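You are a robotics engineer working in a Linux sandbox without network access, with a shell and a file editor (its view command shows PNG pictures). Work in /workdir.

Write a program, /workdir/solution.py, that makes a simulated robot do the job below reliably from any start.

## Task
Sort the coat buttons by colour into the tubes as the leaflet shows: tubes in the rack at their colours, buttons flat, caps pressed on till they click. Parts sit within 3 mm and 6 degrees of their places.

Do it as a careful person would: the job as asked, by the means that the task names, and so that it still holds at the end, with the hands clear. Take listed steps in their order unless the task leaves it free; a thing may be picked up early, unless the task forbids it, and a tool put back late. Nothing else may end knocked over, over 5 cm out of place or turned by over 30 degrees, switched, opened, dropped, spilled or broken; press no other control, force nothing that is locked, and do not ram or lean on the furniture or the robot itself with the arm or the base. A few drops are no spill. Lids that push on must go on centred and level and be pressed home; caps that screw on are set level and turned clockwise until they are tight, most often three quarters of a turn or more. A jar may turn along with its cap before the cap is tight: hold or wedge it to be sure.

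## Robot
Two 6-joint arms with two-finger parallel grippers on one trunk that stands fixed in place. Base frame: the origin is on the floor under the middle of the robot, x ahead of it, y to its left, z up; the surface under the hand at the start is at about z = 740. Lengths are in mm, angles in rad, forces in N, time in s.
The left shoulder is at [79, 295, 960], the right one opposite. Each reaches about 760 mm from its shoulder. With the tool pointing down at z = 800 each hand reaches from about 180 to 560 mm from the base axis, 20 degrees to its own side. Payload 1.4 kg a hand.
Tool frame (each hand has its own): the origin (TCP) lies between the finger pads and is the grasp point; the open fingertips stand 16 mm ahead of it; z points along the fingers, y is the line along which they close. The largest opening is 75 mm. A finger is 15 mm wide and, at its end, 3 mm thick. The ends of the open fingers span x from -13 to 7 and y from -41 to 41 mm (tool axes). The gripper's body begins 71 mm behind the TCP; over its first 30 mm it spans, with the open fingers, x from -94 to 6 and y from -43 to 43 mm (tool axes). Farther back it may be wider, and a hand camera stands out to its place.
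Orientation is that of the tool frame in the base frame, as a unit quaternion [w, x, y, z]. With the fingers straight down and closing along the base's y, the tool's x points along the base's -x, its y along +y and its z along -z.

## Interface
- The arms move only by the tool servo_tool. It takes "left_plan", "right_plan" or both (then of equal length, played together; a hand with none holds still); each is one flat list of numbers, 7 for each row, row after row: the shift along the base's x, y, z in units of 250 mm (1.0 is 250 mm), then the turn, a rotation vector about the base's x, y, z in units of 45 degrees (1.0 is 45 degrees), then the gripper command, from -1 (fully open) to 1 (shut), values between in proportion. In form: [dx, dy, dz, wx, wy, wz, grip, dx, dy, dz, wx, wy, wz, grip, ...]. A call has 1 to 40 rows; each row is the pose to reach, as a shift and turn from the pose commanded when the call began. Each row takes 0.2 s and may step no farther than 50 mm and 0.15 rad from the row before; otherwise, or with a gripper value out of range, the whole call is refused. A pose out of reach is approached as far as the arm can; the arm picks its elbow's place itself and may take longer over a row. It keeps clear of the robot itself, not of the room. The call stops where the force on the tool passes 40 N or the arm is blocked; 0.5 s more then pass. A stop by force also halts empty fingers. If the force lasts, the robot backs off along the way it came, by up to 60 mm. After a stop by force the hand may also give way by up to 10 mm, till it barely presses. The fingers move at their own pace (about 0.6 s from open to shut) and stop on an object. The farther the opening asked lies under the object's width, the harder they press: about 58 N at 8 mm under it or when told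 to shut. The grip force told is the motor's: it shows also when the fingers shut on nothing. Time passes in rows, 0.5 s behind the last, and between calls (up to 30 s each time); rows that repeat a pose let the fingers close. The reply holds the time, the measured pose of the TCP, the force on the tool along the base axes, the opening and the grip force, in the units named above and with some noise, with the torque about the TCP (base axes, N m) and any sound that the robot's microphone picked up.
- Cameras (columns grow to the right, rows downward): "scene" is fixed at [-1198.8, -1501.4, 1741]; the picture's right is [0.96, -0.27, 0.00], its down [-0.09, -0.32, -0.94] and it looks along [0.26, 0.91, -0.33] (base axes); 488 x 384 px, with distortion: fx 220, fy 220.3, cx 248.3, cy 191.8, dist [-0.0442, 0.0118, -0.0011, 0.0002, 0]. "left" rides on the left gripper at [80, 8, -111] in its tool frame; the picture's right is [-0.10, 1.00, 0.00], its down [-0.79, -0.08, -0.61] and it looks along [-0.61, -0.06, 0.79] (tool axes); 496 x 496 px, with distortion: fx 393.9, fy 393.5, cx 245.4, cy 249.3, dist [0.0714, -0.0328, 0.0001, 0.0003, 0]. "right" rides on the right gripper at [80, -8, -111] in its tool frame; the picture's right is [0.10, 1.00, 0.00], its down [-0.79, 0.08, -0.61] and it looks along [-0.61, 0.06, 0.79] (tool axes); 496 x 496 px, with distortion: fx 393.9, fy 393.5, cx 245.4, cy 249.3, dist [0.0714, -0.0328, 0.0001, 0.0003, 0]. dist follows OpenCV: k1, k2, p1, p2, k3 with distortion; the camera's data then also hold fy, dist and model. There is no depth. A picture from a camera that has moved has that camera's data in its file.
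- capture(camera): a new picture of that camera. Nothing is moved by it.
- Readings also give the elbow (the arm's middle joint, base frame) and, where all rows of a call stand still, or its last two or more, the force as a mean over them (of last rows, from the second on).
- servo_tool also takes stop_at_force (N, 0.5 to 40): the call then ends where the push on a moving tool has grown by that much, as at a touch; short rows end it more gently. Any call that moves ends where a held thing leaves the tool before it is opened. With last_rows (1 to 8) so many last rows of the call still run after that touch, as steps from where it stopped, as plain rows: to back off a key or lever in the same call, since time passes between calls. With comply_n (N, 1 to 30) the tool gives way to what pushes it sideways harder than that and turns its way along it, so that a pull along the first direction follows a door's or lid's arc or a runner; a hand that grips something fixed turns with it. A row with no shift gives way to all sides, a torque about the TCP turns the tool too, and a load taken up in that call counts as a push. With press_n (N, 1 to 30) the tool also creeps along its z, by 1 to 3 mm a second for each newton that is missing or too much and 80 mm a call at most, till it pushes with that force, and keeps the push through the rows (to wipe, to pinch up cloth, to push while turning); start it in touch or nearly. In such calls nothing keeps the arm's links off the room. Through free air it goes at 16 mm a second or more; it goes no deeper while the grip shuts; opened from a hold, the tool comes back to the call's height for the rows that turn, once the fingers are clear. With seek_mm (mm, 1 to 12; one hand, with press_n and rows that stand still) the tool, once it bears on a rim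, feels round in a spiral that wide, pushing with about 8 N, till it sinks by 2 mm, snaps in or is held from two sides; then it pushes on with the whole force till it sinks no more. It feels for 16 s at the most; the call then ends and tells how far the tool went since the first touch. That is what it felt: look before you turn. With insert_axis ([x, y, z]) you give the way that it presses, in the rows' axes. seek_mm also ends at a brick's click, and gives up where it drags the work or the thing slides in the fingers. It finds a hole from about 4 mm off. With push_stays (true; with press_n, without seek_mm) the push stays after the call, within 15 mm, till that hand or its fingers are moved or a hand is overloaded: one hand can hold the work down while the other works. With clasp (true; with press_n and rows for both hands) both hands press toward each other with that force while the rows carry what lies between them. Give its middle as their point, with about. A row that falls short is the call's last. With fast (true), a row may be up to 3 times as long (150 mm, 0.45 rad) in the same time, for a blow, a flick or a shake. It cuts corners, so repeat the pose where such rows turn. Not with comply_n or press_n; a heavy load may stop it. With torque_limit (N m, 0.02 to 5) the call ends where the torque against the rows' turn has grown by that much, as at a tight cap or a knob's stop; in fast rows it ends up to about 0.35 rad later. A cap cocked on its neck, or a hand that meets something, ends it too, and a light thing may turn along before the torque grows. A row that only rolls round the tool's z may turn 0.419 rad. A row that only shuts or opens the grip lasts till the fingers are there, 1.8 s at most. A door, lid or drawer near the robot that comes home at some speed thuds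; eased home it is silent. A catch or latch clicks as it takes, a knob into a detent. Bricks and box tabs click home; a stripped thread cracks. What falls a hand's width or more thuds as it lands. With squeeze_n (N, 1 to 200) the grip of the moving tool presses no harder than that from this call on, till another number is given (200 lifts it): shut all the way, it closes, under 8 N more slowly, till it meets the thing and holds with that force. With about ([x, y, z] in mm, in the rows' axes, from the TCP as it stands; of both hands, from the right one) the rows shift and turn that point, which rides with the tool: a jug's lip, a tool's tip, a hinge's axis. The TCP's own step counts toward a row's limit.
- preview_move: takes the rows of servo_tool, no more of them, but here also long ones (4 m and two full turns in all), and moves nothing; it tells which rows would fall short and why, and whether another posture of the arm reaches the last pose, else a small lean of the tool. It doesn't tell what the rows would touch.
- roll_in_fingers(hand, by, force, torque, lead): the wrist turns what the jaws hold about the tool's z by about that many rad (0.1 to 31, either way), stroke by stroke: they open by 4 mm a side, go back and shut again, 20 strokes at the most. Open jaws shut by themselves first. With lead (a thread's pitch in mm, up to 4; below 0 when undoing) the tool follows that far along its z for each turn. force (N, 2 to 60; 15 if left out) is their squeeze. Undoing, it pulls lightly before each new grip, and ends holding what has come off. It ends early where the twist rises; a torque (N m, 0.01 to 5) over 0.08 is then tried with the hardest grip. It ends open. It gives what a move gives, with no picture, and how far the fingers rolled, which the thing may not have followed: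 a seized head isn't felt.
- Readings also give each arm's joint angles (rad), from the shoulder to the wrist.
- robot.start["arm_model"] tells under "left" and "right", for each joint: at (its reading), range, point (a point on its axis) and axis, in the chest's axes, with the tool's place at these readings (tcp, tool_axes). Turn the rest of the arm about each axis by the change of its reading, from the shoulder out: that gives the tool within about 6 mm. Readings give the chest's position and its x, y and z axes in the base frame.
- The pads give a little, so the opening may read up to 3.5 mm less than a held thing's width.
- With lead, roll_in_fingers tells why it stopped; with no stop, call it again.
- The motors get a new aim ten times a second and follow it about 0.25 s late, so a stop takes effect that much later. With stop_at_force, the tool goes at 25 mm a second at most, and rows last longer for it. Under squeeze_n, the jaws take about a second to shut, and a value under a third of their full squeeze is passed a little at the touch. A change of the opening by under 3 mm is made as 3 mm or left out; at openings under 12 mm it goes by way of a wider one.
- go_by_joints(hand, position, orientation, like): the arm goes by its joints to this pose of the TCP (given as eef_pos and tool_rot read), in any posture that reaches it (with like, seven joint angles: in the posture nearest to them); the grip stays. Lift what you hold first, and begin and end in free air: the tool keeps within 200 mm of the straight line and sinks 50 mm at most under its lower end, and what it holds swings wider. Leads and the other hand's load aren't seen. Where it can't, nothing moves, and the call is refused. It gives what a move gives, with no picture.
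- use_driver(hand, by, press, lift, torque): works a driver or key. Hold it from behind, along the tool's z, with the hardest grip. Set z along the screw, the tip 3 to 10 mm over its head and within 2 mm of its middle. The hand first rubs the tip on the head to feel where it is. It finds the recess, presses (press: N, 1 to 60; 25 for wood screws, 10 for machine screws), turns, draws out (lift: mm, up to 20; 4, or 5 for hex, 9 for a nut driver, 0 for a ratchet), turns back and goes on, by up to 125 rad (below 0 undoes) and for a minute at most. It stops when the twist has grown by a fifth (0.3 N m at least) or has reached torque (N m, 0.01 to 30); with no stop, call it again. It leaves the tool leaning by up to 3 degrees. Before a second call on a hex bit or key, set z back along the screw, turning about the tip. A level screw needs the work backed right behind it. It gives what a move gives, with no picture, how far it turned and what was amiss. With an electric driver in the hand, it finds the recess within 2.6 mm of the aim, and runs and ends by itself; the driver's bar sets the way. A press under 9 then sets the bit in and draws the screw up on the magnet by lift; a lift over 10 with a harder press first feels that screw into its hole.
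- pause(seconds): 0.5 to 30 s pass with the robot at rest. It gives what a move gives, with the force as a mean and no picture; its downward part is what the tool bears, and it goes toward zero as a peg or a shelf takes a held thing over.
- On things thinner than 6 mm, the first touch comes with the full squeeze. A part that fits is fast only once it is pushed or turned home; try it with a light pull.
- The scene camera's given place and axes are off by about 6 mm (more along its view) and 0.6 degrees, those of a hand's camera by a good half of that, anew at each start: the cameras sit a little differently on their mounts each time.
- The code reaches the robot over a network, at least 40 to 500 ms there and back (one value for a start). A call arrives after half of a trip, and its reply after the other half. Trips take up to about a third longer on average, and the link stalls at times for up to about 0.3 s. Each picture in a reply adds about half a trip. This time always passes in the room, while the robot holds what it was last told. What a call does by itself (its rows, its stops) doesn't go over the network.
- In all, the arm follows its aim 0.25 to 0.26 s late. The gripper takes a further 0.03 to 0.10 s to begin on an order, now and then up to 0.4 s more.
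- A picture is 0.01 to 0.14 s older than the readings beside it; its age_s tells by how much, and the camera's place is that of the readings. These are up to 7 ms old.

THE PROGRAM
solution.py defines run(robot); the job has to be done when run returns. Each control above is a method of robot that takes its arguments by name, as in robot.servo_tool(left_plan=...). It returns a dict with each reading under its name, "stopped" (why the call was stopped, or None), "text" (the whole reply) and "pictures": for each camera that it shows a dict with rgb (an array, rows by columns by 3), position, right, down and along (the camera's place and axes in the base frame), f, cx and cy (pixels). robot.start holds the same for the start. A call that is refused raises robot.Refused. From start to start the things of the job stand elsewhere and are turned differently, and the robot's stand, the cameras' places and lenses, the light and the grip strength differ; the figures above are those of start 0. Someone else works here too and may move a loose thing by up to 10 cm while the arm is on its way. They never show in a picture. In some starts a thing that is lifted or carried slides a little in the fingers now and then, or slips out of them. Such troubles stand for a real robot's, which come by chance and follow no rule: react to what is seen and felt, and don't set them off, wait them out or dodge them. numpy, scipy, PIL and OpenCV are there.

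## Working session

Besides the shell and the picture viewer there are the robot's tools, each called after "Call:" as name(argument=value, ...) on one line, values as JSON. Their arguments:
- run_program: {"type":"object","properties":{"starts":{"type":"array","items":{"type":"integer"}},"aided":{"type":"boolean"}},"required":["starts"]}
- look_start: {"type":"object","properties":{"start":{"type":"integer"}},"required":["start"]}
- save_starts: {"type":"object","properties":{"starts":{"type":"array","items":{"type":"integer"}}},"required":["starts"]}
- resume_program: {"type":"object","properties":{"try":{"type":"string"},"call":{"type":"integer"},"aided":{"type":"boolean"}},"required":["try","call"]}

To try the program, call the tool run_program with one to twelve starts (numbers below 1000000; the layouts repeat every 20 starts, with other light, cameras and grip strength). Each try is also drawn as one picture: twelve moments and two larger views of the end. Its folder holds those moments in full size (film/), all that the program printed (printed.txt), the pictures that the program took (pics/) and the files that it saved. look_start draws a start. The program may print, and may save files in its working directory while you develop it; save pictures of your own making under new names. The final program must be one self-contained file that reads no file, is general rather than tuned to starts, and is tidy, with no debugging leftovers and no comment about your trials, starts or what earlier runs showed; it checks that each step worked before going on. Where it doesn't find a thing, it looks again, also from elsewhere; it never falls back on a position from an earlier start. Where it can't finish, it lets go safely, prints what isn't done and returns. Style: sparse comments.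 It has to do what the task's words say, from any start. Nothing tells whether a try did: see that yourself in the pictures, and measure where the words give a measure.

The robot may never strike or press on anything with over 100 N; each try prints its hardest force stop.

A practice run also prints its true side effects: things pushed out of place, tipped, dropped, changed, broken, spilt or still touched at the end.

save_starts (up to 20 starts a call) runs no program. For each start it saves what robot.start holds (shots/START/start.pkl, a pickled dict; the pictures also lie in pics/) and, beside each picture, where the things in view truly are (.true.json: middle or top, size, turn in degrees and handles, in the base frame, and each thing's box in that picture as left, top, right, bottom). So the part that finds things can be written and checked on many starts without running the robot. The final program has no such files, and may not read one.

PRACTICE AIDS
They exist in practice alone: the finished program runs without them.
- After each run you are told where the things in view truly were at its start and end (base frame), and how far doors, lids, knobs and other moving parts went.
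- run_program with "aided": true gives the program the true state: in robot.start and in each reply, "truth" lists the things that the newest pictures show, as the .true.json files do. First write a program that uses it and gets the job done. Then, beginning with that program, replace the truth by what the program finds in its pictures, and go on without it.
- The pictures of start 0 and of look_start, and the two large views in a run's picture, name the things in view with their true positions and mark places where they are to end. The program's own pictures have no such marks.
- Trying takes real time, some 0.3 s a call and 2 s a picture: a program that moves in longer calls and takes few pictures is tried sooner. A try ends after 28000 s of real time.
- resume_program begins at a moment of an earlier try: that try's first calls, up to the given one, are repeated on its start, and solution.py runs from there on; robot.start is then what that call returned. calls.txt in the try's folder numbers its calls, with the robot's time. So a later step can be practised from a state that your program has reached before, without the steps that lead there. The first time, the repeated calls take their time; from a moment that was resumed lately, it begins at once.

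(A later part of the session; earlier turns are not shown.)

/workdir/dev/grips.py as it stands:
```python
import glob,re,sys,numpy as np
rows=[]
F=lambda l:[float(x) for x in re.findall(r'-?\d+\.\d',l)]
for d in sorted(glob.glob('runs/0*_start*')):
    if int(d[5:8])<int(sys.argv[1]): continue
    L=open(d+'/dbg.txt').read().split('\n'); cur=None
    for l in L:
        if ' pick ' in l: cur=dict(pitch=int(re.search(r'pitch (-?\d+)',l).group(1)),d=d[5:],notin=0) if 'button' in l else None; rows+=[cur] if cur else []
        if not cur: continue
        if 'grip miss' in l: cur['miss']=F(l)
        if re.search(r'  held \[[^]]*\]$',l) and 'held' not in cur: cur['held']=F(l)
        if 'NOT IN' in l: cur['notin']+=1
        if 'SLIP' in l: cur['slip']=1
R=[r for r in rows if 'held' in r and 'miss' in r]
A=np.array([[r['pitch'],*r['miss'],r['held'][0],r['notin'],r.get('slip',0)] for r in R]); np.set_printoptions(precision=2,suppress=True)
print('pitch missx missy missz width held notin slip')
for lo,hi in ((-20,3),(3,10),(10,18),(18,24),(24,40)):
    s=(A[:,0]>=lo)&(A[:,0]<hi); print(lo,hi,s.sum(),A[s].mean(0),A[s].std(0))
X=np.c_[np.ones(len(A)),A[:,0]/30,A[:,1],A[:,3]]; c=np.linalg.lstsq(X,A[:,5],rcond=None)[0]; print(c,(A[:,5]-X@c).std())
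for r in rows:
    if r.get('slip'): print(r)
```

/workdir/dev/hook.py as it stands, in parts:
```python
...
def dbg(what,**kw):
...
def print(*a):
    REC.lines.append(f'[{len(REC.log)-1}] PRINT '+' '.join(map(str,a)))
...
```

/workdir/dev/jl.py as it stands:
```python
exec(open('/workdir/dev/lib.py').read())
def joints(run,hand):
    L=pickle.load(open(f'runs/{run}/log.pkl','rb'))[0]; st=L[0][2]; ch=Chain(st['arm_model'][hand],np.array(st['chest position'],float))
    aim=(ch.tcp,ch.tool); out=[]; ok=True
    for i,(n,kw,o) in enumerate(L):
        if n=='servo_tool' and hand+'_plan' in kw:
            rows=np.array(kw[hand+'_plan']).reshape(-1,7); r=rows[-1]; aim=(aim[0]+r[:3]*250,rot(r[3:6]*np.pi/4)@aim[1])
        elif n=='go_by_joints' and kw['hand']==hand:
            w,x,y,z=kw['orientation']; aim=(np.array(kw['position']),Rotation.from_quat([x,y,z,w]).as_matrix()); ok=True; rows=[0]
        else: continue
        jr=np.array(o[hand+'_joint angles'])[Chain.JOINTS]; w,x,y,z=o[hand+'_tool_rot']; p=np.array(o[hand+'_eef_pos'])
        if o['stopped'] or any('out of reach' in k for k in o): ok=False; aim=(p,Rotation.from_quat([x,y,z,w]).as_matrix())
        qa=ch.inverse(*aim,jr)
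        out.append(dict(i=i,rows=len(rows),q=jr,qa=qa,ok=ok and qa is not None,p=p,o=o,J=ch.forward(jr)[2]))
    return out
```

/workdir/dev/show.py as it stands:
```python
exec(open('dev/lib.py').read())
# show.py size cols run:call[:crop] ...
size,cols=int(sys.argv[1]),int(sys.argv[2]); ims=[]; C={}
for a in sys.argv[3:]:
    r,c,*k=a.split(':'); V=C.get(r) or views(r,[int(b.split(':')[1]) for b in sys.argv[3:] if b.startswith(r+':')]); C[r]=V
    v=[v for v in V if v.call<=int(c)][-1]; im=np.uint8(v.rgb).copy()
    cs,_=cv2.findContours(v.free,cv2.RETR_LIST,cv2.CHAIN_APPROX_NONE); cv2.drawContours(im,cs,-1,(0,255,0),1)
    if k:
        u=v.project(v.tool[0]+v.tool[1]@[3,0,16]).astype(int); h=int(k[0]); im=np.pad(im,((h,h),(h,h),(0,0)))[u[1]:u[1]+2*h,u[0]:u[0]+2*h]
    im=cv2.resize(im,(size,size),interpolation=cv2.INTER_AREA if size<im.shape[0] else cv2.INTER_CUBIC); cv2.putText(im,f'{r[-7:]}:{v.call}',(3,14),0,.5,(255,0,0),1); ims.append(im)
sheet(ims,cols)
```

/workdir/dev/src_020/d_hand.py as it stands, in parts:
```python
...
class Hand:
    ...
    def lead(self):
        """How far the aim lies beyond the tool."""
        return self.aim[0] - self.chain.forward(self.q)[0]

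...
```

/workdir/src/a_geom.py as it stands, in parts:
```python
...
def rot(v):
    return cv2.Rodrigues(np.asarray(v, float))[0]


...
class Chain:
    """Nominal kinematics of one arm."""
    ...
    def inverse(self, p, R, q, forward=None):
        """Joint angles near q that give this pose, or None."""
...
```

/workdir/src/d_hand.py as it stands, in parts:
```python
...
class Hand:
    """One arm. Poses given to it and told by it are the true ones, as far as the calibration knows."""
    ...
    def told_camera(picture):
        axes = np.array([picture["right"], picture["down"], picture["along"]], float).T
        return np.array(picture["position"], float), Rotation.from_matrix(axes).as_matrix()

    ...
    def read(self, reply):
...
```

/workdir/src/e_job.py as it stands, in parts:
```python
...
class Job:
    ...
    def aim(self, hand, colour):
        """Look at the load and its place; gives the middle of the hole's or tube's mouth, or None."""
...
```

```bash
cd /workdir; cat > dev/mkleads.py <<'EOF'
exec(open('dev/lib.py').read())
def leads(run):
    f=f'runs/{run}/leads.pkl'
    if os.path.exists(f): return pickle.load(open(f,'rb'))
    log,notes=pickle.load(open(f'runs/{run}/log.pkl','rb')); st=log[0][2]; out={}
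    for h in ('left','right'):
        ch=Chain(st['arm_model'][h],np.array(st['chest position'],float)); aim=(ch.tcp,ch.tool); known=True; qa=q=qj=ch.rest; R=[]
        for i,(n,kw,o) in enumerate(log[1:],1):
            if n=='go_by_joints' and kw['hand']==h:
                w,x,y,z=kw['orientation']; aim=(np.array(kw['position']),Rotation.from_quat([x,y,z,w]).as_matrix()); known=True; qa=ch.inverse(*aim,np.array(o[h+'_joint angles'])[Chain.JOINTS]); continue
            if n!='servo_tool' or h+'_plan' not in kw: continue
            r=np.array(kw[h+'_plan'][-7:]); aim=(aim[0]+r[:3]*250,rot(r[3:6]*np.pi/4)@aim[1])
            if o['stopped'] or any('out of reach' in k for k in o): known=False
            j=np.array(o[h+'_joint angles'])[Chain.JOINTS]; w,x,y,z=o[h+'_tool_rot']
            q1=ch.inverse(np.array(o[h+'_eef_pos'],float),Rotation.from_quat([x,y,z,w]).as_matrix(),j); qa1=ch.inverse(*aim,j) if known else None
            if known and qa1 is not None and qa is not None and q1 is not None and q is not None: R.append((i,len(kw[h+'_plan'])//7,o[h+'_eef_pos'][2],qa,q,qj,qa1,q1,j))
            qa,q,qj=qa1,q1,j
        out[h]=R
    pickle.dump(out,open(f,'wb')); return out
if __name__=='__main__':
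    np.set_printoptions(precision=1)
    for d in sorted(glob.glob('runs/028_*')):
        for h,R in leads(d[5:]).items():
            A=np.array([r[3:] for r in R])*1000; z=np.array([r[2] for r in R]); n=np.array([r[1] for r in R])
            dq=A[:,5]-A[:,2]; lead=A[:,3]-A[:,5]; da=A[:,3]-A[:,0]; txt=''
            for k in range(6):
                for sg in (1,-1):
                    s=(sg*dq[:,k]>2.5)&(sg*dq[:,k]<25)&(n<=3)&(sg*da[:,k]>0)
                    p=np.percentile(lead[s,k],[25,50,75]); txt+=f' {p[1]:5.1f}±{(p[2]-p[0])/1.35:3.1f}'
                txt+=' |'
            print(d[9:],h[0],txt)
EOF
python3 dev/mkleads.py
```

```text
start29 l    0.7±2.3  -3.1±2.8 |  12.9±3.1 -17.1±8.0 |   4.2±5.1  -3.4±5.5 |   3.4±6.9 -11.5±6.0 |   3.4±5.3  -9.4±3.1 |   2.1±1.8  -6.5±3.0 |
start29 r    2.2±5.6  -3.0±3.6 |  12.3±2.8 -18.8±16.7 |   5.8±6.0  -2.2±6.8 |   6.9±5.0  -9.2±5.4 |   0.0±4.0  -1.7±2.9 |  -0.7±2.1  -6.0±2.2 |
start30 l    1.8±5.3  -3.5±5.0 |  12.7±3.8 -17.1±6.9 |   2.9±5.1  -6.2±5.2 |  10.1±7.5  -5.9±6.4 |   5.7±4.5  -3.2±5.0 |   6.0±1.4  -5.9±4.3 |
start30 r    3.7±2.4  -1.4±3.3 |  12.1±4.2 -15.6±19.1 |   5.3±6.5   0.5±6.4 |   1.8±5.5  -4.6±6.2 |   4.8±7.1  -4.8±6.1 |   4.5±3.1  -5.8±3.5 |
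start34 l    3.5±3.0   0.8±2.8 |  11.9±3.6 -12.0±9.5 |   2.9±4.9  -4.8±5.4 |   5.6±7.5  -8.3±5.0 |   2.2±2.6  -8.5±3.0 |   3.4±4.9  -5.8±3.8 |
start34 r    5.3±3.6   3.6±1.7 |  16.3±4.8 -16.3±2.9 |   0.6±6.5 -14.2±3.1 |  10.5±6.9  -6.1±6.3 |   9.4±3.9  -6.2±7.7 |  10.9±3.7  -2.1±5.8 |
start36 l    1.6±4.9  -4.2±3.0 |  13.1±3.1 -12.4±8.7 |   4.2±4.4  -5.2±2.6 |   6.6±5.0 -10.0±4.6 |   5.0±3.6  -5.6±3.9 |   2.1±3.8  -5.6±3.9 |
start36 r    6.6±1.7  -0.2±4.0 |  12.7±2.8 -15.3±9.1 |   4.2±6.7 -16.4±7.7 |   9.2±9.6  -6.2±7.0 |   3.9±6.7  -9.6±4.3 |   8.5±0.6  -5.4±5.4 |
start37 l    3.9±3.9   0.2±3.1 |  13.4±7.1 -12.0±14.1 |  -1.7±5.8  -9.6±7.6 |  13.0±7.3  -2.5±5.8 |   3.8±5.0  -6.0±3.9 |   1.9±3.5  -6.0±2.6 |
start37 r    4.2±2.9  -0.5±1.9 |  12.1±4.5 -12.5±7.6 |   3.1±5.8   1.5±6.7 |  -0.7±3.3  -8.4±6.6 |   4.6±3.0  -3.8±2.3 |   2.7±3.1  -3.3±2.2 |
start38 l    2.3±3.9  -1.3±6.2 |  12.0±3.4 -20.1±10.6 |   7.0±5.9   0.8±8.5 |   3.1±10.1 -11.6±6.6 |   1.0±3.6  -2.9±5.3 |   3.1±2.7  -6.8±3.4 |
start38 r    1.2±3.8   0.7±7.1 |  14.6±4.4 -12.3±8.9 |  -0.4±8.4 -15.7±9.4 |  37.6±10.9   6.7±17.3 |  12.3±5.6   3.6±7.3 |   3.9±4.2  -2.1±5.1 |
```

```bash
cd /workdir; cat dev/jl2.py | head -40; cat > dev/t52.py <<'EOF'
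exec(open('dev/mkleads.py').read().split("if __name__")[0])
np.set_printoptions(precision=1)
R=leads('028_start38')['left']
for r in R:
    if 1050<=r[0]<=1090:
        A=np.array(r[3:])*1000; f=lambda v:' '.join(f'{x:6.1f}' for x in v)
        print(r[0],r[1],f'{r[2]:.1f}','da',f(A[3]-A[0]),'| dq',f(A[4]-A[1]),'| lead_j',f(A[3]-A[5]),'| q-j',f(A[4]-A[5]))
EOF
python3 dev/t52.py
```

```text
exec(open('dev/jl.py').read().split("if __name__")[0])
out=joints(sys.argv[1],sys.argv[2]); a,b=int(sys.argv[3]),int(sys.argv[4]); h=sys.argv[2]
for k in range(1,len(out)):
    i,n,q,qa,p,pa,o=out[k]
    jr=np.array(o[h+'_joint angles'])[Chain.JOINTS]
    if a<=i<=b: print(i,n,round(o['t'],2),'q',q.round(2).tolist(),'ik-read',(q-jr)*1e3,'lagxyz',pa-p,'F',np.array(o[h+'_contact_force']))
print(out[20][6]['text']); print(out[20][6][h+'_tool_rot'],out[20][6][h+'_joint angles'])
1051 1 821.6 da   -8.5   -2.6    6.4   -8.9    0.5    1.0 | dq   -3.8   -6.6   15.1  -21.7    0.5    0.9 | lead_j    0.1  -20.1    1.6   -3.6    0.6   -0.8 | q-j    0.2   -0.0    0.9    0.2    0.5    1.8
1052 1 821.4 da   -4.4   -0.0   -2.6   11.0    2.8   -0.5 | dq   -1.1   -4.7    9.7   -4.2    1.3   -1.4 | lead_j   -3.3  -18.1   -6.0    7.4    1.4   -1.3 | q-j    0.1   -2.8    5.5   -4.0   -0.2    0.4
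1053 1 824.4 da   -2.7    2.2   -0.6    0.3    1.6    1.1 | dq   -2.4    1.4  -15.4   16.2   -1.7   -1.1 | lead_j   -4.1  -13.9    0.5   -1.3    5.0   -0.2 | q-j   -0.3    0.7   -2.9    3.2    0.1   -0.7
1054 2 822.3 da   -1.1   24.3   -3.0   -1.5    1.8    2.0 | dq   -1.0    1.4    6.1   -8.9    3.0    2.0 | lead_j   -3.2    8.4   -5.6    2.2    4.8    1.8 | q-j    0.7    0.1    0.2   -0.7    1.0    1.3
1055 1 821.0 da    0.2    1.8   15.0  -10.0   -1.1    0.3 | dq   -0.0    1.1    1.7    2.0    0.4    0.7 | lead_j   -3.0   10.1    5.4   -7.8    3.7    0.0 | q-j    0.7    1.2   -2.1    1.3    1.4    0.0
1056 1 820.2 da    0.4    3.2    2.4   -8.1   -1.5   -0.4 | dq   -0.6    1.8   -0.8    0.8   -1.1   -0.4 | lead_j   -2.6   11.3    7.9  -15.9    2.2   -0.4 | q-j    0.0    1.0   -2.9    2.1    0.3   -0.4
1057 1 818.3 da    1.6    3.8    1.4   -8.4   -0.6   -0.2 | dq    0.7    0.3    9.7  -18.9   -0.7   -1.8 | lead_j   -3.0   14.1    0.3   -6.3    1.7    1.4 | q-j   -1.3    0.3   -2.2    1.2   -0.4   -0.2
1058 1 816.0 da    1.8    1.6    8.3   -2.4    0.1    1.6 | dq    0.8   -0.3   10.5  -12.6    1.4    1.5 | lead_j   -1.2   15.8    0.6    1.3    1.7    1.1 | q-j   -0.5   -0.0    0.3   -1.4    1.0   -0.7
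1059 1 815.8 da    1.9    1.3    8.8   -3.9   -1.4    0.4 | dq    2.1   -0.2    1.2   -0.8    0.6    0.1 | lead_j   -1.4   17.1    9.4   -2.6   -1.6    1.4 | q-j   -0.4   -0.3    1.5   -2.2   -0.4   -0.6
1060 1 816.0 da    2.5    3.1    0.8    1.2   -1.5    0.3 | dq   -0.3    2.3   -5.6    4.5   -3.2   -1.4 | lead_j    1.1   20.1   10.2    0.6   -1.2    1.8 | q-j   -0.7    2.1   -4.1    4.3   -1.6   -2.0
1061 1 815.3 da    1.0    3.2    0.4    2.3    1.1    1.3 | dq    3.0    1.3   -0.1   -0.3    2.7    0.4 | lead_j   -0.9   21.3   10.6    2.9   -2.1    3.1 | q-j   -0.7    1.4   -4.2    4.0   -0.9   -1.6
1062 1 815.3 da    0.7    2.6    1.9   -0.9   -0.8    1.2 | dq   -0.2   -3.3    7.2   -6.6   -0.6    1.8 | lead_j   -0.2   23.9   12.4    2.0   -2.9    4.3 | q-j   -0.9   -1.9    3.0   -2.6   -1.5    0.2
1063 2 816.4 da   -0.7  -25.8   -9.4   -4.6    1.4   -4.1 | dq   -4.2   -0.0   -4.5    4.9    0.7   -0.5 | lead_j    4.1    0.1    3.0   -2.6   -1.5    0.2 | q-j   -0.1    0.1   -1.5    2.3   -0.8   -0.3
1065 2 826.4 da   -3.5   23.7  -67.7   62.9   -3.4    0.4 | dq    0.9    0.4  -39.5   34.9   -0.3   -1.0 | lead_j   -1.4   19.8  -17.7   18.3   -2.8    2.6 | q-j   -1.2   -3.5    6.0   -4.8    1.0    0.7
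1066 2 818.8 da    2.5   -4.0   28.5    5.6    0.8    2.1 | dq    3.1   11.5   -1.5   23.2   -0.4    0.1 | lead_j   -1.8    8.9    3.8    7.9   -4.0    4.6 | q-j   -1.1    1.0   -2.5    2.4   -1.5    0.8
1067 2 819.5 da    2.9   -9.0    9.5  -37.4   -0.6    1.6 | dq   -0.8   -1.8    4.3  -15.6   -3.5    0.3 | lead_j    3.0    1.9   11.2  -15.5   -2.6    4.2 | q-j    0.1    1.2   -0.1    0.8   -2.9   -0.9
1068 1 820.4 da    0.8    6.5    2.9  -11.0    3.1    1.0 | dq    1.5   -1.8    3.7  -15.0    6.5    0.9 | lead_j    1.8    8.4   14.1  -15.5   -1.5    5.3 | q-j   -0.3   -0.6    3.6   -3.1    1.6    0.0
1069 1 820.4 da    1.2    1.3  -23.9   30.4   -2.7    0.8 | dq   -1.0    5.6  -15.5   26.0   -5.0    0.1 | lead_j    2.9    4.8    2.3   -8.1   -2.2    6.0 | q-j   -1.3   -0.0    0.1   -0.2   -1.5    0.1
1070 1 820.8 da    0.6    3.5    6.7  -12.2    1.7    0.2 | dq    0.3    2.9   -6.1   -0.6    1.1   -2.7 | lead_j    3.5    8.3   11.0  -17.3   -0.5    6.2 | q-j   -1.0    2.9   -4.1    2.2   -0.4   -2.5
1071 1 819.8 da    0.7    3.5    0.7   -3.3    0.3    2.7 | dq    1.3   -1.0    5.9   -4.9    0.6    1.2 | lead_j    2.2    9.8   11.6  -18.5   -0.2    8.9 | q-j   -1.6   -0.1    1.8   -0.6    0.2   -1.3
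1072 1 819.2 da    0.2    2.6    3.0   -6.4    0.1    1.7 | dq    0.4    2.2   -0.9   -4.9   -0.6    9.0 | lead_j    2.5    8.4   14.6  -19.9   -0.1    3.6 | q-j   -1.2   -1.8    0.9   -0.6   -0.4    0.6
1073 1 817.8 da   -0.5    2.1    2.8   -1.3    1.1   -8.0 | dq   -0.2    1.2    3.1   -3.6    0.6   -4.9 | lead_j    4.0    9.6   15.4  -19.3    1.1   -0.4 | q-j    0.6   -1.6    2.0   -2.2    0.2   -0.3
1074 1 817.7 da   -0.4    1.6    4.1   -3.3    0.4   -2.1 | dq   -1.0    1.4   -1.5   -2.5   -1.5   -0.7 | lead_j    3.6   11.2   19.5  -18.5    1.4   -2.5 | q-j   -0.4   -0.3    0.5   -0.6   -1.2   -1.0
1075 2 816.9 da   -1.2   -4.1  -29.4   34.6    1.5   -1.5 | dq   -1.1   -1.3    4.3    1.8   -0.1   -0.2 | lead_j    2.4    8.1  -13.0   14.0    2.9   -3.0 | q-j   -1.4   -0.6    1.8   -0.9   -1.3   -0.2
1076 1 816.3 da   -1.1    0.2   26.3  -27.7    1.5   -1.2 | dq    1.1    1.0    1.5   -6.4    1.5   -1.9 | lead_j    1.3    7.2   13.4   -8.7    4.4   -2.3 | q-j   -0.3   -0.6    3.4   -2.2    0.2   -0.1
1077 1 816.0 da   -0.5    2.1    2.8   -0.7    0.4    0.7 | dq    0.3   -0.7    2.5   -1.8    0.1    0.2 | lead_j    0.8    9.3   14.2   -7.4    2.8   -3.5 | q-j   -0.0   -1.2    3.8   -2.0   -1.7   -1.9
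1078 1 816.5 da   -0.3    2.4    2.1   -0.7    0.3    0.5 | dq    0.9   -0.6   -0.3   -0.9    1.2    0.6 | lead_j   -1.5   11.7   16.3   -8.1    3.1   -3.0 | q-j   -1.1   -1.8    3.6   -2.9   -0.5   -1.3
1079 2 818.9 da   -0.1   -6.5  -30.4   28.3   -0.9   -0.1 | dq   -1.2   -0.8  -10.0   17.3   -1.0   -0.1 | lead_j    0.4    6.2   -4.1    4.1    4.2   -1.1 | q-j   -0.3   -1.6    3.6   -1.6    0.5    0.6
1080 1 818.6 da   -0.4    1.7   14.0  -15.5    0.2   -0.0 | dq   -0.9    1.3   -1.2   -0.2    0.0    1.0 | lead_j   -0.0    6.9    9.9  -11.3    4.3   -3.1 | q-j   -1.3   -1.3    2.3   -1.8    0.5   -0.5
1081 1 818.4 da   -0.6    2.9    2.0   -4.0    0.2   -0.9 | dq    0.4    0.7   -0.5   -0.2    0.2    0.3 | lead_j    1.4    9.8   11.9  -15.3    4.6   -4.0 | q-j    1.1   -0.6    1.8   -2.0    0.7   -0.1
1082 1 816.0 da   -0.6    2.9    1.9   -3.5    0.1   -1.2 | dq   -1.7    1.3    7.1   -8.4   -0.8   -1.5 | lead_j    0.7   10.7    6.8   -9.9    4.7   -3.3 | q-j   -0.6   -1.3    1.9   -1.4   -0.1    0.4
1083 1 815.8 da   -1.0    1.3    5.5   -7.2    0.7    0.2 | dq   -0.3    0.1    0.5   -0.7   -0.1   -0.2 | lead_j   -0.2   12.0   11.3  -15.1    5.3   -3.1 | q-j   -0.8   -1.2    1.4   -0.1   -0.2    0.1
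1084 1 815.9 da   -0.9    3.0    1.8   -4.0    0.8    0.4 | dq   -0.5   -0.3    1.1   -3.8   -1.4   -0.9 | lead_j   -1.1   15.1   13.0  -18.1    6.1   -2.7 | q-j   -1.3   -1.6    2.5   -2.9   -1.6   -0.8
1085 1 815.4 da   -0.9    2.8    1.5   -0.9    1.7    1.3 | dq   -0.2    0.0    1.6   -0.6    2.3    1.9 | lead_j   -1.0   17.8   14.6  -19.0    7.8   -3.5 | q-j   -0.5   -1.5    4.2   -3.5    0.7   -0.9
1086 1 815.3 da   -0.7    2.6    2.4   -2.9    0.2   -0.5 | dq   -0.8    0.9   -1.4    0.5   -0.4   -0.7 | lead_j   -1.7   20.4   14.9  -19.9    8.0   -1.9 | q-j   -1.3   -0.6    0.7   -1.0    0.4    0.4
1087 1 815.1 da   -0.7    2.8    1.8   -1.9    0.5    0.1 | dq   -0.4    0.6   -0.4   -0.2   -0.2   -0.3 | lead_j   -2.3   23.1   18.7  -21.8    8.5   -1.8 | q-j   -1.7    0.0    2.4   -1.2    0.2    0.1
1088 1 815.1 da   -0.4    2.6    2.0   -1.8    0.4    0.5 | dq    0.5   -1.7    3.7   -3.9    1.0    0.2 | lead_j   -2.7   27.8   15.8  -18.6    8.9   -1.3 | q-j   -1.2    0.4    1.1   -0.1    1.2    0.3
1089 1 814.8 da   -0.2    2.7    1.7   -0.7   -0.6    0.3 | dq    0.5   -2.5    6.0   -3.5    0.3    0.5 | lead_j   -2.9   30.5   15.4  -20.4    8.3   -3.0 | q-j   -0.7   -2.1    5.1   -4.6    1.4   -1.2
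1090 2 816.3 da    2.3  -32.6  -10.3   15.8   -6.9    1.8 | dq   -0.7    0.8   -7.3    5.7   -2.1   -0.2 | lead_j   -0.7   -1.1    7.1   -4.6    3.4    0.8 | q-j   -1.4   -0.3   -0.2    1.1    1.3    0.6
```

```bash
cd /workdir; cat > dev/t53.py <<'EOF'
exec(open('dev/lib.py').read())
for run in ('028_start38','028_start30','028_start29'):
    log,notes=pickle.load(open(f'runs/{run}/log.pkl','rb')); st=log[0][2]; M={}
    for h in ('left','right'):
        ch=Chain(st['arm_model'][h],np.array(st['chest position'],float)); e,a=Hand.told_camera(st['pictures'][h]); M[h]=((e-ch.tcp)@ch.tool,ch.tool.T@a)
    D=[];gap=[]
    for i in range(2,len(log)):
        n,kw,o=log[i]; n0,k0,o0=log[i-1]
        if n=='capture' and n0=='servo_tool' and kw['camera']+'_plan' in k0:
            h=kw['camera']; e,a=Hand.told_camera(o['pictures'][h]); R=a@M[h][1].T; p=e-R@M[h][0]
            D.append((len(k0[h+'_plan'])//7,*(p-o0[h+'_eef_pos'])))
        if n=='servo_tool' and n0=='servo_tool': gap.append((o['t']-o0['t'],len(list(v for k,v in kw.items() if 'plan' in k)[0])//7))
    D=np.array(D); G=np.array(gap); print(run,'gap 1 row',np.median(G[G[:,1]==1,0]))
    for lo,hi in ((1,1),(2,2),(3,5),(6,40)):
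        s=(D[:,0]>=lo)&(D[:,0]<=hi); print('  rows',lo,hi,s.sum(),D[s,1:].mean(0),D[s,1:].std(0))
EOF
python3 dev/t53.py
```

```text
028_start38 gap 1 row 0.900000000000091
  rows 1 1 67 [ 0.15 -0.21 -0.34] [0.38 0.42 0.3 ]
  rows 2 2 56 [ 0.2  -0.02 -0.44] [0.46 0.4  0.55]
  rows 3 5 180 [-0.02 -0.07 -0.29] [0.34 0.25 0.29]
  rows 6 40 153 [-0.11 -0.09 -0.17] [0.36 0.31 0.4 ]
028_start30 gap 1 row 1.0
  rows 1 1 60 [0.21 0.19 0.14] [0.54 0.44 0.37]
  rows 2 2 56 [-0.04  0.34  0.04] [0.67 0.34 0.61]
  rows 3 5 53 [0.09 0.11 0.01] [0.48 0.31 0.57]
  rows 6 40 25 [0.25 0.29 0.25] [0.5  0.36 0.24]
028_start29 gap 1 row 0.8999999999999773
  rows 1 1 61 [-0.31 -0.    0.03] [0.37 0.56 0.25]
  rows 2 2 38 [-0.31 -0.18  0.01] [0.4  0.6  0.33]
  rows 3 5 44 [-0.15 -0.08  0.07] [0.34 0.42 0.26]
  rows 6 40 18 [-0.18  0.08 -0.11] [0.44 0.42 0.29]
```

```bash
cd /workdir; cat > dev/t54.py <<'EOF'
exec(open('dev/grips.py').read().split("A=np.array")[0])
out=[]
for r in rows:
    if 'miss' not in r: continue
    th=np.radians(r['pitch']); s=r.get('held',[np.nan])[0]-r['miss'][0]; dz=1-r['miss'][2]; x0=1.5+3*np.clip(th/.35,-1,1)
    out.append((r['pitch'],x0-s*np.cos(th)-dz*np.sin(th),s*np.sin(th)-dz*np.cos(th),r['miss'][2],r['miss'][3],r['notin'],r.get('slip',0)))
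A=np.array(out); np.set_printoptions(precision=2,suppress=True)
for lo,hi in ((-9,-1.2),(-1.2,-.6),(-.6,0),(0,.5),(.5,1),(1,9)):
    s=(A[:,2]>=lo)&(A[:,2]<hi); print(lo,hi,s.sum(),A[s].mean(0),A[s,4].std().round(2))
print(A[np.isnan(A[:,2])])
EOF
python3 dev/t54.py 27; grep -n "" runs/028_start34/dbg.txt | awk -F'[][]' '($2>=805 && $2<=880)' | cut -c1-200 | sed 's/^[0-9]*://' | head -30
```

```text
-9 -1.2 10 [15.    3.32 -1.5  -0.39 26.59  0.9   0.  ] 0.21
-1.2 -0.6 20 [10.45  2.24 -0.9  -0.08 26.63  0.65  0.  ] 0.21
-0.6 0 20 [10.7   2.43 -0.32  0.34 26.61  0.25  0.  ] 0.18
0 0.5 10 [17.    1.62  0.19  0.37 26.57  1.    0.  ] 0.22
0.5 1 4 [15.    2.72  0.69  1.45 26.48  0.5   0.25] 0.16
1 9 2 [15.    0.47  1.01  0.7  26.4   0.    0.5 ] 0.2
[[ 2.   nan  nan  5.5  0.   0.   0. ]
 [ 5.   nan  nan -0.4 26.5  0.   0. ]
 [23.   nan  nan  0.1 26.   0.   1. ]
 [23.   nan  nan  0.2 26.8  2.   0. ]
 [23.   nan  nan -0.8 26.5  5.   0. ]
 [14.   nan  nan  1.6 26.5  0.   0. ]
 [14.   nan  nan  0.6 26.8  1.   0. ]
 [14.   nan  nan -0.7 26.5  2.   0. ]
 [ 2.   nan  nan  0.2 26.8  0.   0. ]
 [ 2.   nan  nan -0.1 26.5  0.   0. ]
 [ 5.   nan  nan  0.2 26.8  3.   0. ]
 [ 0.   nan  nan  0.7 26.5  0.   0. ]
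 [ 0.   nan  nan -0.7 26.5  1.   0. ]
 [ 0.   nan  nan  0.3 26.5  0.   0. ]
 [ 0.   nan  nan  0.9 26.7  0.   0. ]
 [ 0.   nan  nan -0.3 26.7  0.   0. ]
 [ 0.   nan  nan  0.2 26.7  0.   0. ]
 [ 0.   nan  nan  0.5 26.5  0.   0. ]
 [ 0.   nan  nan -0.4 26.7  0.   0. ]
 [ 0.   nan  nan  0.9 26.9  0.   0. ]
 [ 0.   nan  nan  0.3 26.5  0.   0. ]
 [ 0.   nan  nan  0.3 26.7  0.   0. ]
 [ 0.   nan  nan -0.6 26.7  1.   0. ]
 [ 0.   nan  nan  0.4 26.7  0.   0. ]
 [14.   nan  nan -0.5 26.2  2.   0. ]
 [28.   nan  nan  0.9 26.6  0.   0. ]
 [28.   nan  nan  0.4 26.6  1.   0. ]
 [ 7.   nan  nan -0.5 26.6  0.   0. ]
 [ 7.   nan  nan -0.6 26.6  1.   0. ]
 [ 7.   nan  nan  0.4 26.6  1.   0. ]
 [ 0.   nan  nan  0.1 26.6  0.   0. ]
 [ 0.   nan  nan  0.7 26.6  0.   0. ]
 [ 7.   nan  nan  0.4 26.7  0.   0. ]
 [ 7.   nan  nan -0.7 26.7  2.   0. ]
 [ 7.   nan  nan -0.9 26.7  3.   0. ]
 [14.   nan  nan  0.2 26.7  0.   0. ]
 [16.   nan  nan -0.7 26.7  3.   0. ]
 [14.   nan  nan  0.4 26.7  0.   0. ]
 [23.   nan  nan -0.4 26.7  2.   0. ]
 [23.   nan  nan -0.6 26.7  3.   0. ]
 [23.   nan  nan  0.4 26.7  0.   0. ]
 [ 0.   nan  nan -0.4 26.4  0.   0. ]
 [23.   nan  nan -0.7 26.4  1.   0. ]
 [ 5.   nan  nan  0.2 26.4  0.   0. ]
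 [23.   nan  nan -0.7 26.4  1.   0. ]
 [ 2.   nan  nan  0.6 26.5  0.   0. ]
 [11.   nan  nan -0.8 26.5  2.   0. ]
 [11.   nan  nan -0.3 26.5  0.   0. ]
 [14.   nan  nan  0.4 26.5  0.   0. ]
 [14.   nan  nan  0.5 26.5  1.   0. ]
 [14.   nan  nan  0.8 26.5  1.   0. ]
 [18.   nan  nan  0.3 26.5  0.   0. ]
 [18.   nan  nan -0.9 26.5  3.   0. ]
 [18.   nan  nan -0.3 26.5  1.   0. ]
 [23.   nan  nan -0.5 26.5  6.   0. ]
 [11.   nan  nan  0.  26.8  0.   0. ]
 [ 0.   nan  nan -0.5 27.   2.   0. ]
 [ 0.   nan  nan  0.4 26.4  0.   0. ]
 [ 0.   nan  nan  0.  26.7  0.   0. ]
 [ 0.   nan  nan  0.2 27.   0.   0. ]
 [ 0.   nan  nan -0.6 27.   0.   0. ]
 [ 0.   nan  nan  0.8 26.7  0.   0. ]
 [ 5.   nan  nan  0.6 27.   0.   0. ]
 [ 5.   nan  nan  0.7 26.7  1.   0. ]
 [ 5.   nan  nan -0.5 27.   1.   0. ]
 [16.   nan  nan -0.4 27.   1.   0. ]
 [16.   nan  nan  1.2 27.   0.   0. ]
 [ 0.   nan  nan -0.9 26.2  1.   0. ]
 [ 0.   nan  nan -0.8 27.   0.   0. ]
 [ 0.   nan  nan -1.  26.6  1.   0. ]
 [ 0.   nan  nan  0.1 26.6  1.   0. ]
 [ 0.   nan  nan -0.5 26.6  0.   0. ]
 [ 0.   nan  nan  2.3 26.6  0.   0. ]
 [ 0.   nan  nan -0.7 26.6  0.   0. ]
 [ 0.   nan  nan  0.2 26.2  0.   0. ]
 [ 0.   nan  nan -0.4 26.6  0.   0. ]
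 [ 7.   nan  nan -0.5 27.   0.   0. ]
 [ 7.   nan  nan -0.9 26.6  1.   0. ]
 [ 7.   nan  nan -1.6 26.7  0.   0. ]
 [ 0.   nan  nan  0.6 26.4  0.   0. ]
 [ 5.   nan  nan -0.7 26.4  0.   0. ]
 [16.   nan  nan  1.6 25.7  0.   1. ]
 [ 0.   nan  nan  3.4 11.9  0.   0. ]
 [25.   nan  nan  0.5 26.5  0.   1. ]]
[806] pick cream button left pitch 16 swing -0.6
[809]   see cream button cream [-0.4 -3.3  0.0] z 743.6
[812]   see cream button cream [-0.4 -0.8  0.0] z 743.6
[818]     sink 6.6 5.0 2.7 2.1 1.9 | xy [-0.1 -0.5] worst [0.0 0.0] N 6.6
[818]   floor 1.3
[819]   see cream button cream [-1.1  1.8  0.0] z 744.9
[824]   grip miss [-0.2  0.9  1.6] width 25.7
[825] STOP stopped in row 2 (left hand): the held thing left the tool; the commanded pose is now the measured one
[825] OUT []
[825] SLIP at [282.7 254.9 795.6]
[825] PRINT Trouble: the cream button slipped out of the fingers
[837] loose yeb0 626 167, blb0 643 203, blb1 624 192, crb2 295 258, pib1 617 125, yeb1 628 145
[839] pick cream button left pitch 16 swing -0.6
[842]   see cream button cream [-2.2 -1.9  0.0] z 743.4
[846]   see cream button cream [ 0.1 -0.6  0.0] z 743.4
[852]     sink 8.9 6.6 3.8 2.3 2.0 1.9 | xy [ 0.1 -0.6] worst [0.0 0.0] N 6.8
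[852]   floor 1.3
[853]   see cream button cream [-1.0  1.2  0.0] z 744.7
[857]   grip miss [-1.3 -0.1 -0.2] width 26.7
[862]   held [1.2 0.1 0.0]
[862]   aim off [ 0.2  0.5 27.4]
[865]   held [ 1.2 -0.0  0.0]
[865]   aim off [-1.9 -1.0  6.7]
[879]     sink 6.7 1.7 2.2 0.8 1.0 3.9 4.3 2.7 0.6 -0.3 -0.7 -0.9 -1.0 -1.2 -1.3 | xy [-0.4  0.1] worst [1.3 0.8] N 3.6
```

```bash
cd /workdir; grep -H -A1 "SLIP" runs/0*/dbg.txt | grep -v "^--" | sed 's/runs\///; s/dbg.txt//' | paste - - | awk '{$0=substr($0,1,200); gsub(/PRINT Trouble: /,""); print}' | cut -c1-170; ls -d runs/0*_start* | wc -l; for d in runs/0*_start*; do [ -f $d/dbg.txt ] && echo -n "$(basename $d):$(grep -c ' pick ' $d/dbg.txt) "; done
```

```text
021_start10/:[516] SLIP at [561.2 385.9 809.1]	021_start10/-[516] the yellow button slipped out of the fingers
025_start33/:[84] SLIP at [ 312.3 -268.7  869.8]	025_start33/-[84] the yellow tube slipped out of the fingers
027_start23/:[371] SLIP at [350.7 196.0 791.1]	027_start23/-[371] the blue button slipped out of the fingers
028_start34/:[825] SLIP at [282.7 254.9 795.6]	028_start34/-[825] the cream button slipped out of the fingers
028_start38/:[406] SLIP at [548.5 -20.9 810.4]	028_start38/-[406] the blue button slipped out of the fingers
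028_start38/:[1012] SLIP at [ 445.7 -101.1  811.0]	028_start38/-[1012] the pink button slipped out of the fingers
028_start38/:[1123] SLIP at [525.3 104.6 798.5]	028_start38/-[1123] the pink button slipped out of the fingers
74
012_start7:2 012_start8:31 013_start8:0 014_start0:32 014_start7:26 014_start8:21 015_start7:0 016_start7:0 017_start7:0 018_start0:5 018_start10:29 018_start14:4 018_start2:2 019_start10:0 020_start10:0 020_start17:0 021_start10:30 021_start14:12 022_start14:0 023_start10:32 023_start14:22 023_start3:22 023_start6:22 024_start11:15 024_start15:15 024_start8:16 024_start9:15 025_start20:25 025_start21:20 025_start22:23 025_start24:19 025_start25:27 025_start27:24 025_start32:21 025_start33:24 026_start23:17 026_start25:15 026_start26:17 026_start27:16 026_start28:15 026_start29:15 027_start23:17 027_start27:15 027_start29:18 027_start30:24 027_start31:15 027_start34:21 027_start35:15 027_start36:2 028_start29:19 028_start30:25 028_start34:24 028_start36:21 028_start37:22 028_start38:20 
```

```bash
cd /workdir; cat > dev/slides.py <<'EOF'
import glob,re,sys,numpy as np
F=lambda l:[float(x) for x in re.findall(r'-?\d+\.\d+',l)]
for d in sorted(glob.glob('runs/0*_start*')):
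    if int(d[5:8])<int(sys.argv[1]): continue
    L=open(d+'/dbg.txt').read().split('\n'); k=0; ev=[]; done=True
    for i,l in enumerate(L):
        if ' pick ' in l: k+=1; kind=l.split()[3][0]; done=False; first=None
        if done: continue
        if 'SLIP' in l: ev.append(f'{k}{kind}:OUT'); done=True
        if ' wide ' in l and kind!='b':
            v=F(l); n=[int(x) for x in l.split()[-2:]]
            if n[1]>1.3*n[0] and v[6]>.6: ev.append(f'{k}{kind}:{v[0]},{v[2]},{v[4]}°'); done=True
    print(d[5:],' '.join(ev))
EOF
python3 dev/slides.py 25
```

```text
025_start20 
025_start21 
025_start22 18c:1.0,-1.4,1.4° 19c:3.1,-1.7,-0.6°
025_start24 16c:0.2,-0.9,6.1° 17c:1.5,3.6,-0.3°
025_start25 1t:-0.2,-0.0,0.1° 2t:-0.8,-0.4,-0.5° 3t:-0.1,0.1,0.1° 20c:-0.6,0.3,0.7°
025_start27 
025_start32 4t:2.5,-3.3,-0.3°
025_start33 2t:OUT 23c:0.4,-2.6,1.0° 24c:-1.3,-2.8,3.5°
026_start23 
026_start25 
026_start26 
026_start27 
026_start28 
026_start29 
027_start23 7b:OUT
027_start27 
027_start29 
027_start30 4t:0.9,-0.1,-3.2°
027_start31 
027_start34 
027_start35 4t:1.4,-2.9,-1.3°
027_start36 
028_start29 
028_start30 5t:-4.0,-1.0,0.6° 24c:0.2,-1.2,6.4°
028_start34 1t:1.3,-3.1,-2.3° 5t:1.8,0.9,-0.7° 18b:OUT 21c:0.5,-1.7,1.7°
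028_start36 
028_start37 
028_start38 7b:OUT 12b:OUT 14b:OUT 18c:-0.7,-1.6,6.6° 20c:-0.7,-0.8,2.4°
```

```bash
cd /workdir; grep -n "" runs/025_start33/dbg.txt | awk -F'[][]' '($2>=70 && $2<=150)' | cut -c1-200 | sed 's/^[0-9]*://' | head -30; python3 - <<'EOF'
import pickle
log,notes=pickle.load(open('runs/025_start33/log.pkl','rb'))
for i in range(84,110):
    T=log[i][2].get('truth')
    if log[i][0]=='capture' and T: print(i,[(t['name'],t['centre'],t['tilt']) for t in T if 'yellow' in t['name']])
print([t for t in log[0][2]['truth'] if 'banded' in t['name']][:1])
EOF
```

```text
[71]   check [ 0.1 -0.1  0.1] tilt [-0.1  0.2] share 0.97
[71]   TRUTH tube 515 -102 771 t0
[73] pick yellow tube right pitch 5 swing 0.0
[76]   see yellow tube [-0.4  0.7  0.2] z 745.6
[79]   see yellow tube [ 0.2  0.2 -0.2] z 745.4
[83]   grip miss [-0.4  0.1 -1.4] width 35.0
[84] STOP stopped in row 5 (right hand): the held thing left the tool; the commanded pose is now the measured one
[84] OUT []
[84] SLIP at [ 312.3 -268.7  869.8]
[84] PRINT Trouble: the yellow tube slipped out of the fingers
[86] pick cream tube right pitch 5 swing 0.0
[90]   see cream tube [ 7.7 -6.2  0.5] z 745.1
[115] loose crt0 387 -308, blc5 345 -366, pic3 277 -343, crc0 323 -268, crc5 409 -397, yec6 474 -429, pit6 507 -366, crt4 428 -335
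[117] pick cream tube right pitch 5 swing 0.0
[120]   see cream tube [-0.3  1.1  0.1] z 744.6
[146] loose crt0 387 -308, blc5 345 -366, pic3 277 -343, crc0 323 -268, crc5 409 -397, yec6 474 -429, pit6 507 -366, crt4 427 -334
[146] PRINT Trouble: no loose yellow tube is to be seen within reach
90 []
93 [('yellow-banded tube', [286.0, -292.0, 762.0], 90)]
95 [('yellow-banded tube', [286.0, -292.0, 762.0], 90)]
97 [('yellow-banded tube', [286.0, -292.0, 762.0], 90)]
99 []
101 [('yellow-banded tube', [286.0, -292.0, 762.0], 90)]
103 []
105 []
107 [('yellow-banded tube', [286.0, -292.0, 762.0], 90)]
109 []
[{'name': 'blue-banded tube', 'centre': [450.0, -328.0, 763.0], 'size': [36.0, 36.0, 38.0], 'yaw': -115.0, 'tilt': 0, 'foot_top_z': [744.0, 782.0]}]
```

```bash
cd /workdir; python3 dev/show.py 400 3 025_start33:90 025_start33:93 025_start33:95 025_start33:97 025_start33:101 025_start33:107; python3 - <<'EOF'
import pickle,numpy as np
st=pickle.load(open('shots/0/start.pkl','rb'))
print(np.array(st['arm_model']['right']['range']),st['arm_model']['right']['axis'])
EOF
```

```text
[[-2.58309  3.01942]
 [-1.53589  2.05949]
 [ 0.       0.     ]
 [ 0.03491  3.05433]
 [-1.53589  1.53589]
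 [ 0.03491  3.10669]
 [-2.05949  2.05949]] [[0.0, 0.0, 1.0], [-0.6581, 0.7529, 0.0], [0.0, 0.0, 0.0], [-0.6581, 0.7529, 0.0], [-0.6581, 0.7529, 0.0], [-0.7528, -0.658, -0.016], [0.0034, 0.0205, -0.9998]]
```

View /workdir/dev/m0.png

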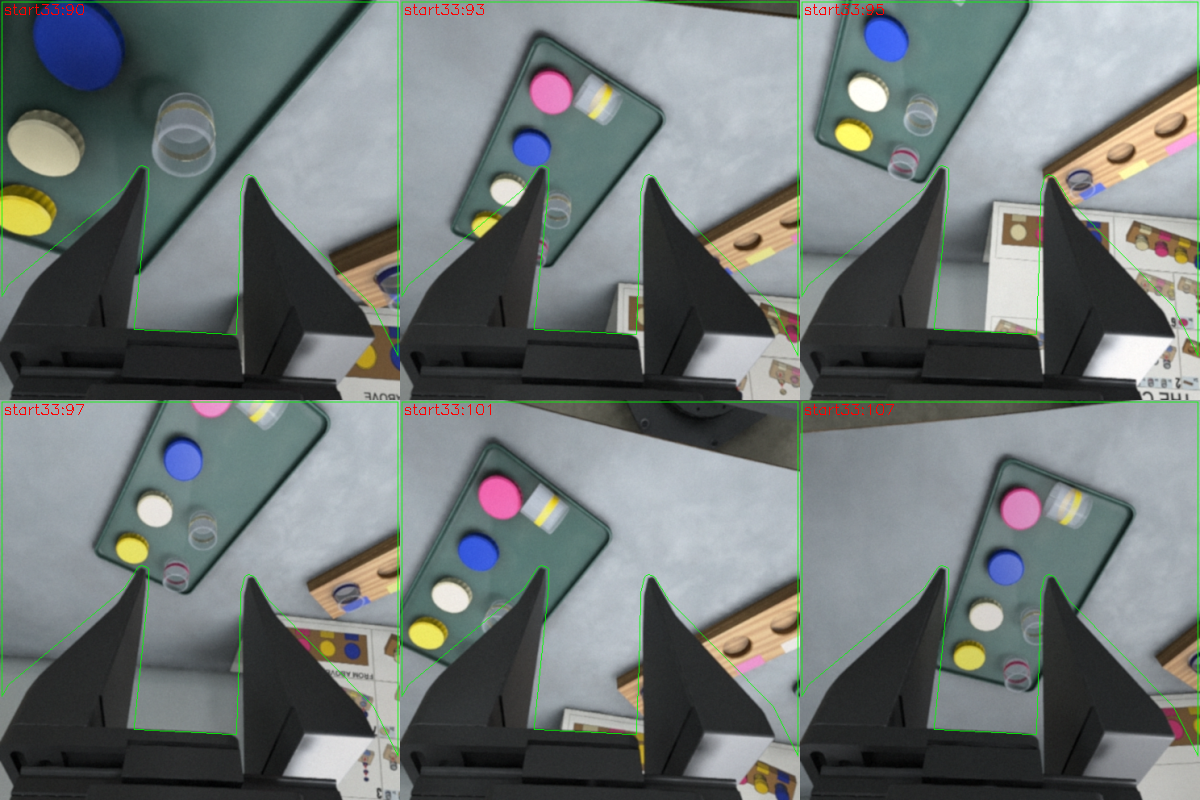

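```bash
cd /workdir; sh(){ grep -n "" runs/$1/dbg.txt | awk -F'[][]' -v a=$2 -v b=$3 '($2>=a && $2<=b)' | cut -c1-190 | sed 's/^[0-9]*://'; }; sh 028_start37 1050 1068; echo; sh 028_start38 2060 2083; echo; sh 028_start38 60 110; echo; sh 028_start38 1720 1800 | head -30
```

```text
[1053] press yellow left pitch 14
[1056]   rack n 149 share 0.83 dt [ 0.9 -0.1  0.5] dr [ 0.0 -0.0  0.0]
[1056]   cap [-1.0 -0.7  0.7] tilt [-0.1  0.1] share 0.85
[1060]     down n 4 low -4.9 end [ 1.4 -0.1 -2.7] maxN -0.1
[1067]     sink 5.9 -0.3 -1.4 -1.5 -1.6 -1.7 -1.4 -1.6 | xy [ 5.2 -0.0] worst [5.2 0.8] N 2.5
[1068] PRINT Trouble: the yellow cap was not felt at its place

[2061]     sink 4.6 1.4 1.5 0.4 1.0 1.4 1.4 1.7 0.6 0.9 1.2 0.7 1.2 1.2 -0.5 -1.0 -3.2 -4.4 -8.0 | xy [0.1 0.3] worst [2.2 0.8] N 1.8
[2063]   held [-0.1 -0.0 -0.0] tilt -0.5 share 0.86 seen 0.80 w 42.0
[2063]   tube [-0.1 -0.1 -0.0] tilt [ 0.1 -0.0] share 0.60 seen 0.09
[2063]   aim off [-1.0 -0.1 -7.9]
[2066] press cream right pitch 9
[2069]   cap [-0.6 -0.5  0.9] tilt [-0.3 -0.1] share 0.91
[2082]     sink 3.0 0.3 1.1 0.9 0.3 1.3 1.0 0.5 -0.0 -1.0 | xy [ 4.0 -0.6] worst [4.2 0.6] N 2.3
[2083] PRINT Trouble: the cream cap was not felt at its place

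[62] loose yet4 355 -308, blt5 490 -362, crt3 422 -335, pic3 328 -374, blc3 395 -401, yec2 531 -455, crc3 463 -428, crc3 364 -309, pit2 558 -389
[64] pick blue tube right pitch 23 swing 0.0
[67]   see blue tube blue [ 0.2 -0.8 -2.0] z 742.0
[70]   see blue tube blue [-0.1  0.1  0.2] z 742.3
[74]   grip miss [-0.5  0.7 -0.7] width 35.0
[79]   rack n 150 share 0.94 dt [-2.7 -1.8 -3.5] dr [-0.3  0.6 -0.0]
[79]   held [-0.9 -0.2  0.3] tilt 0.1 share 0.96 seen 0.84 w 35.0
[79]   aim off [-0.2 -2.8 52.8]
[84]   rack n 36 share 0.22 dt [-0.0  0.2  0.4] dr [ 0.0 -0.0 -0.2]
[101] PRINT Trouble: the rack is not to be seen

[1725]     sink 8.8 3.0 2.0 -1.3 -1.5 -1.5 -1.0 -1.4 -1.8 -1.8 -2.1 -2.1 -2.7 | xy [1.1 0.2] worst [1.4 0.2] N 3.8
[1727]   held [ 2.7 -0.2  0.0]
[1727]   aim off [ 2.3  0.1 -1.3]
[1727]   NOT IN
[1745]     sink 5.6 4.0 0.1 0.4 1.9 -0.1 -0.2 -1.2 -0.9 -1.5 -1.5 -1.7 -1.9 -1.7 -2.1 -2.2 -2.5 -2.5 | xy [ 1.2 -0.2] worst [5.0 0.6] N 3.9
[1747]   held [ 2.6 -0.2  0.0]
[1747]   aim off [ 1.7  0.5 -1.3]
[1750]   count 2 [-2.4 40.5 -2.5 -3.0]
[1750]   TRUTH tube 414 -155 771 t0; button 414 -154 765 t0; button 414 -155 759 t0
[1753] pick yellow cap right pitch 11 swing 0.0
[1756]   see yellow cap yellow [ 1.7 -3.4  0.2] z 745.8
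[1760]   see yellow cap yellow [ 0.4 -0.5  0.7] z 746.5
[1764]   grip miss [-0.3 -0.5 -0.7] width 42.2
[1769]   held [-0.2  0.1 -1.0] tilt -0.3 share 0.93 seen 0.80 w 42.2
[1769]   aim off [ 0.5 -1.3 18.3]
[1772]   held [-0.2  0.1 -1.2] tilt -0.2 share 0.98 seen 0.80 w 42.2
[1772]   aim off [-0.3  0.1  3.8]
```

```bash
cd /workdir; sh(){ grep -n "" runs/$1/dbg.txt | awk -F'[][]' -v a=$2 -v b=$3 '($2>=a && $2<=b)' | cut -c1-190 | sed 's/^[0-9]*://'; }; sh 028_start38 1773 1886 | grep -v "rack n" | head -40;  sh 028_start38 102 130| head -12; python3 dev/show.py 400 3 028_start38:79 028_start38:84 028_start38:86 028_start38:88 028_start38:92 028_start38:101
```

```text
[1802]     sink 3.8 1.0 2.3 0.0 1.6 1.0 0.3 1.2 1.8 2.3 1.9 1.8 3.0 2.1 1.5 0.6 1.4 0.8 0.2 1.0 1.6 3.6 3.5 3.8 4.1 4.5 4.1 1.9 1.9 1.0 | xy [-0.5 -0.1] worst [7.2 0.6] N 1.2
[1804]   held [ 0.1 -0.3  0.1] tilt 0.1 share 0.34 seen 0.79 w 42.0
[1804]   wide [-0.7  0.1 -1.6] tilt [ 0.1  6.6 -0.0] share 0.95 n 41 113
[1804]   aim off [ 3.3 -0.2 -2.3]
[1809]   held [0.1 0.1 0.0] tilt -0.1 share 0.92 seen 0.79 w 42.0
[1809]   aim off [ 2.2  0.1 22.7]
[1812]   held [0.0 0.0 0.0] tilt -0.1 share 0.96 seen 0.79 w 42.0
[1812]   aim off [-1.4 -0.0  6.8]
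[1817]     sink 6.8 3.4 1.0 -0.9 -3.4 -3.8 | xy [ 3.1 -1.1] worst [3.1 1.1] N 1.0
[1819]   held [0.0 0.1 0.0] tilt 0.1 share 0.92 seen 0.79 w 42.0
[1819]   tube [-0.6 -0.1 -0.2] tilt [ 0.3 -0.4] share 0.55 seen 0.31
[1819]   aim off [ 5.7 -0.0 -4.8]
[1819]   NOT IN
[1826]     sink 8.8 1.2 2.8 2.7 2.2 -1.0 -0.2 | xy [3.6 0.2] worst [3.6 0.2] N 1.0
[1828]   held [ 0.1  0.1 -0.0] tilt 0.5 share 0.94 seen 0.79 w 42.0
[1828]   aim off [ 2.1 -0.1 -1.8]
[1828]   NOT IN
[1843]     sink 7.5 0.7 2.6 2.1 1.8 -0.8 0.1 0.5 0.0 -0.2 0.8 0.7 -0.9 -1.8 -2.8 | xy [ 3.1 -0.1] worst [7.1 1.0] N 0.9
[1845]   held [-0.3  0.1 -0.6] tilt 0.1 share 0.33 seen 0.80 w 42.0
[1845]   wide [-0.8  0.2  0.1] tilt [-0.6  6.8  0.2] share 0.96 n 40 116
[1845]   aim off [ 2.5  0.1 -3.1]
[1850]   held [-0.2 -0.0  0.1] tilt 0.0 share 0.92 seen 0.81 w 42.0
[1850]   aim off [ 5.0  0.7 27.1]
[1853]   held [-0.1  0.0  0.0] tilt 0.1 share 0.96 seen 0.81 w 42.0
[1853]   aim off [-0.9  0.6  6.8]
[1865]     sink 6.8 4.1 3.0 3.1 1.9 -0.8 -0.9 -1.0 -1.4 -1.6 -1.9 -2.3 -8.7 | xy [-0.3  0.1] worst [2.1 0.8] N 1.9
[1867]   held [ 0.3  0.1 -0.2] tilt 1.3 share 0.93 seen 0.81 w 42.0
[1867]   tube [-0.1 -0.2 -0.0] tilt [ 0.1 -0.0] share 0.12 seen 0.30
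[1867]   aim off [ 3.4  0.3 -8.3]
[1867]   NOT IN
[1880]     sink 6.2 3.6 5.4 6.1 3.9 3.2 2.8 2.1 2.1 -1.6 -1.9 | xy [ 2.8 -0.7] worst [2.8 0.7] N 1.8
[1882]   held [ 0.0 -0.2  0.4] tilt 0.7 share 0.83 seen 0.81 w 42.0
[1882]   aim off [ 3.1 -0.2 -1.3]
[1882]   NOT IN
[1884]     sink 6.1 -0.7 | xy [-4.0 -0.2] worst [4.0 0.2] N -1.0
[1886]   held [-0.1 -0.1 -0.6] tilt -0.2 share 0.39 seen 0.81 w 42.0
[1886]   wide [ 0.4 -0.1  0.5] tilt [ 0.4 -4.9 -0.2] share 0.95 n 47 114
[1886]   aim off [ 0.8  0.1 -2.0]
[1886] PRINT Trouble: the yellow cap does not go into its place
[119]     sink 11.7 9.8 7.3 4.9 3.9 2.4 0.7 -1.4 -1.5 -1.7 -1.9 -2.2 | xy [ 0.2 -0.3] worst [1.1 0.8] N 4.6
[124] pick blue tube right pitch 23 swing 0.0
[127]   see blue tube blue [ 0.5  0.3 -1.7] z 738.3
[130]   see blue tube blue [-0.3 -0.3  0.1] z 738.3
```

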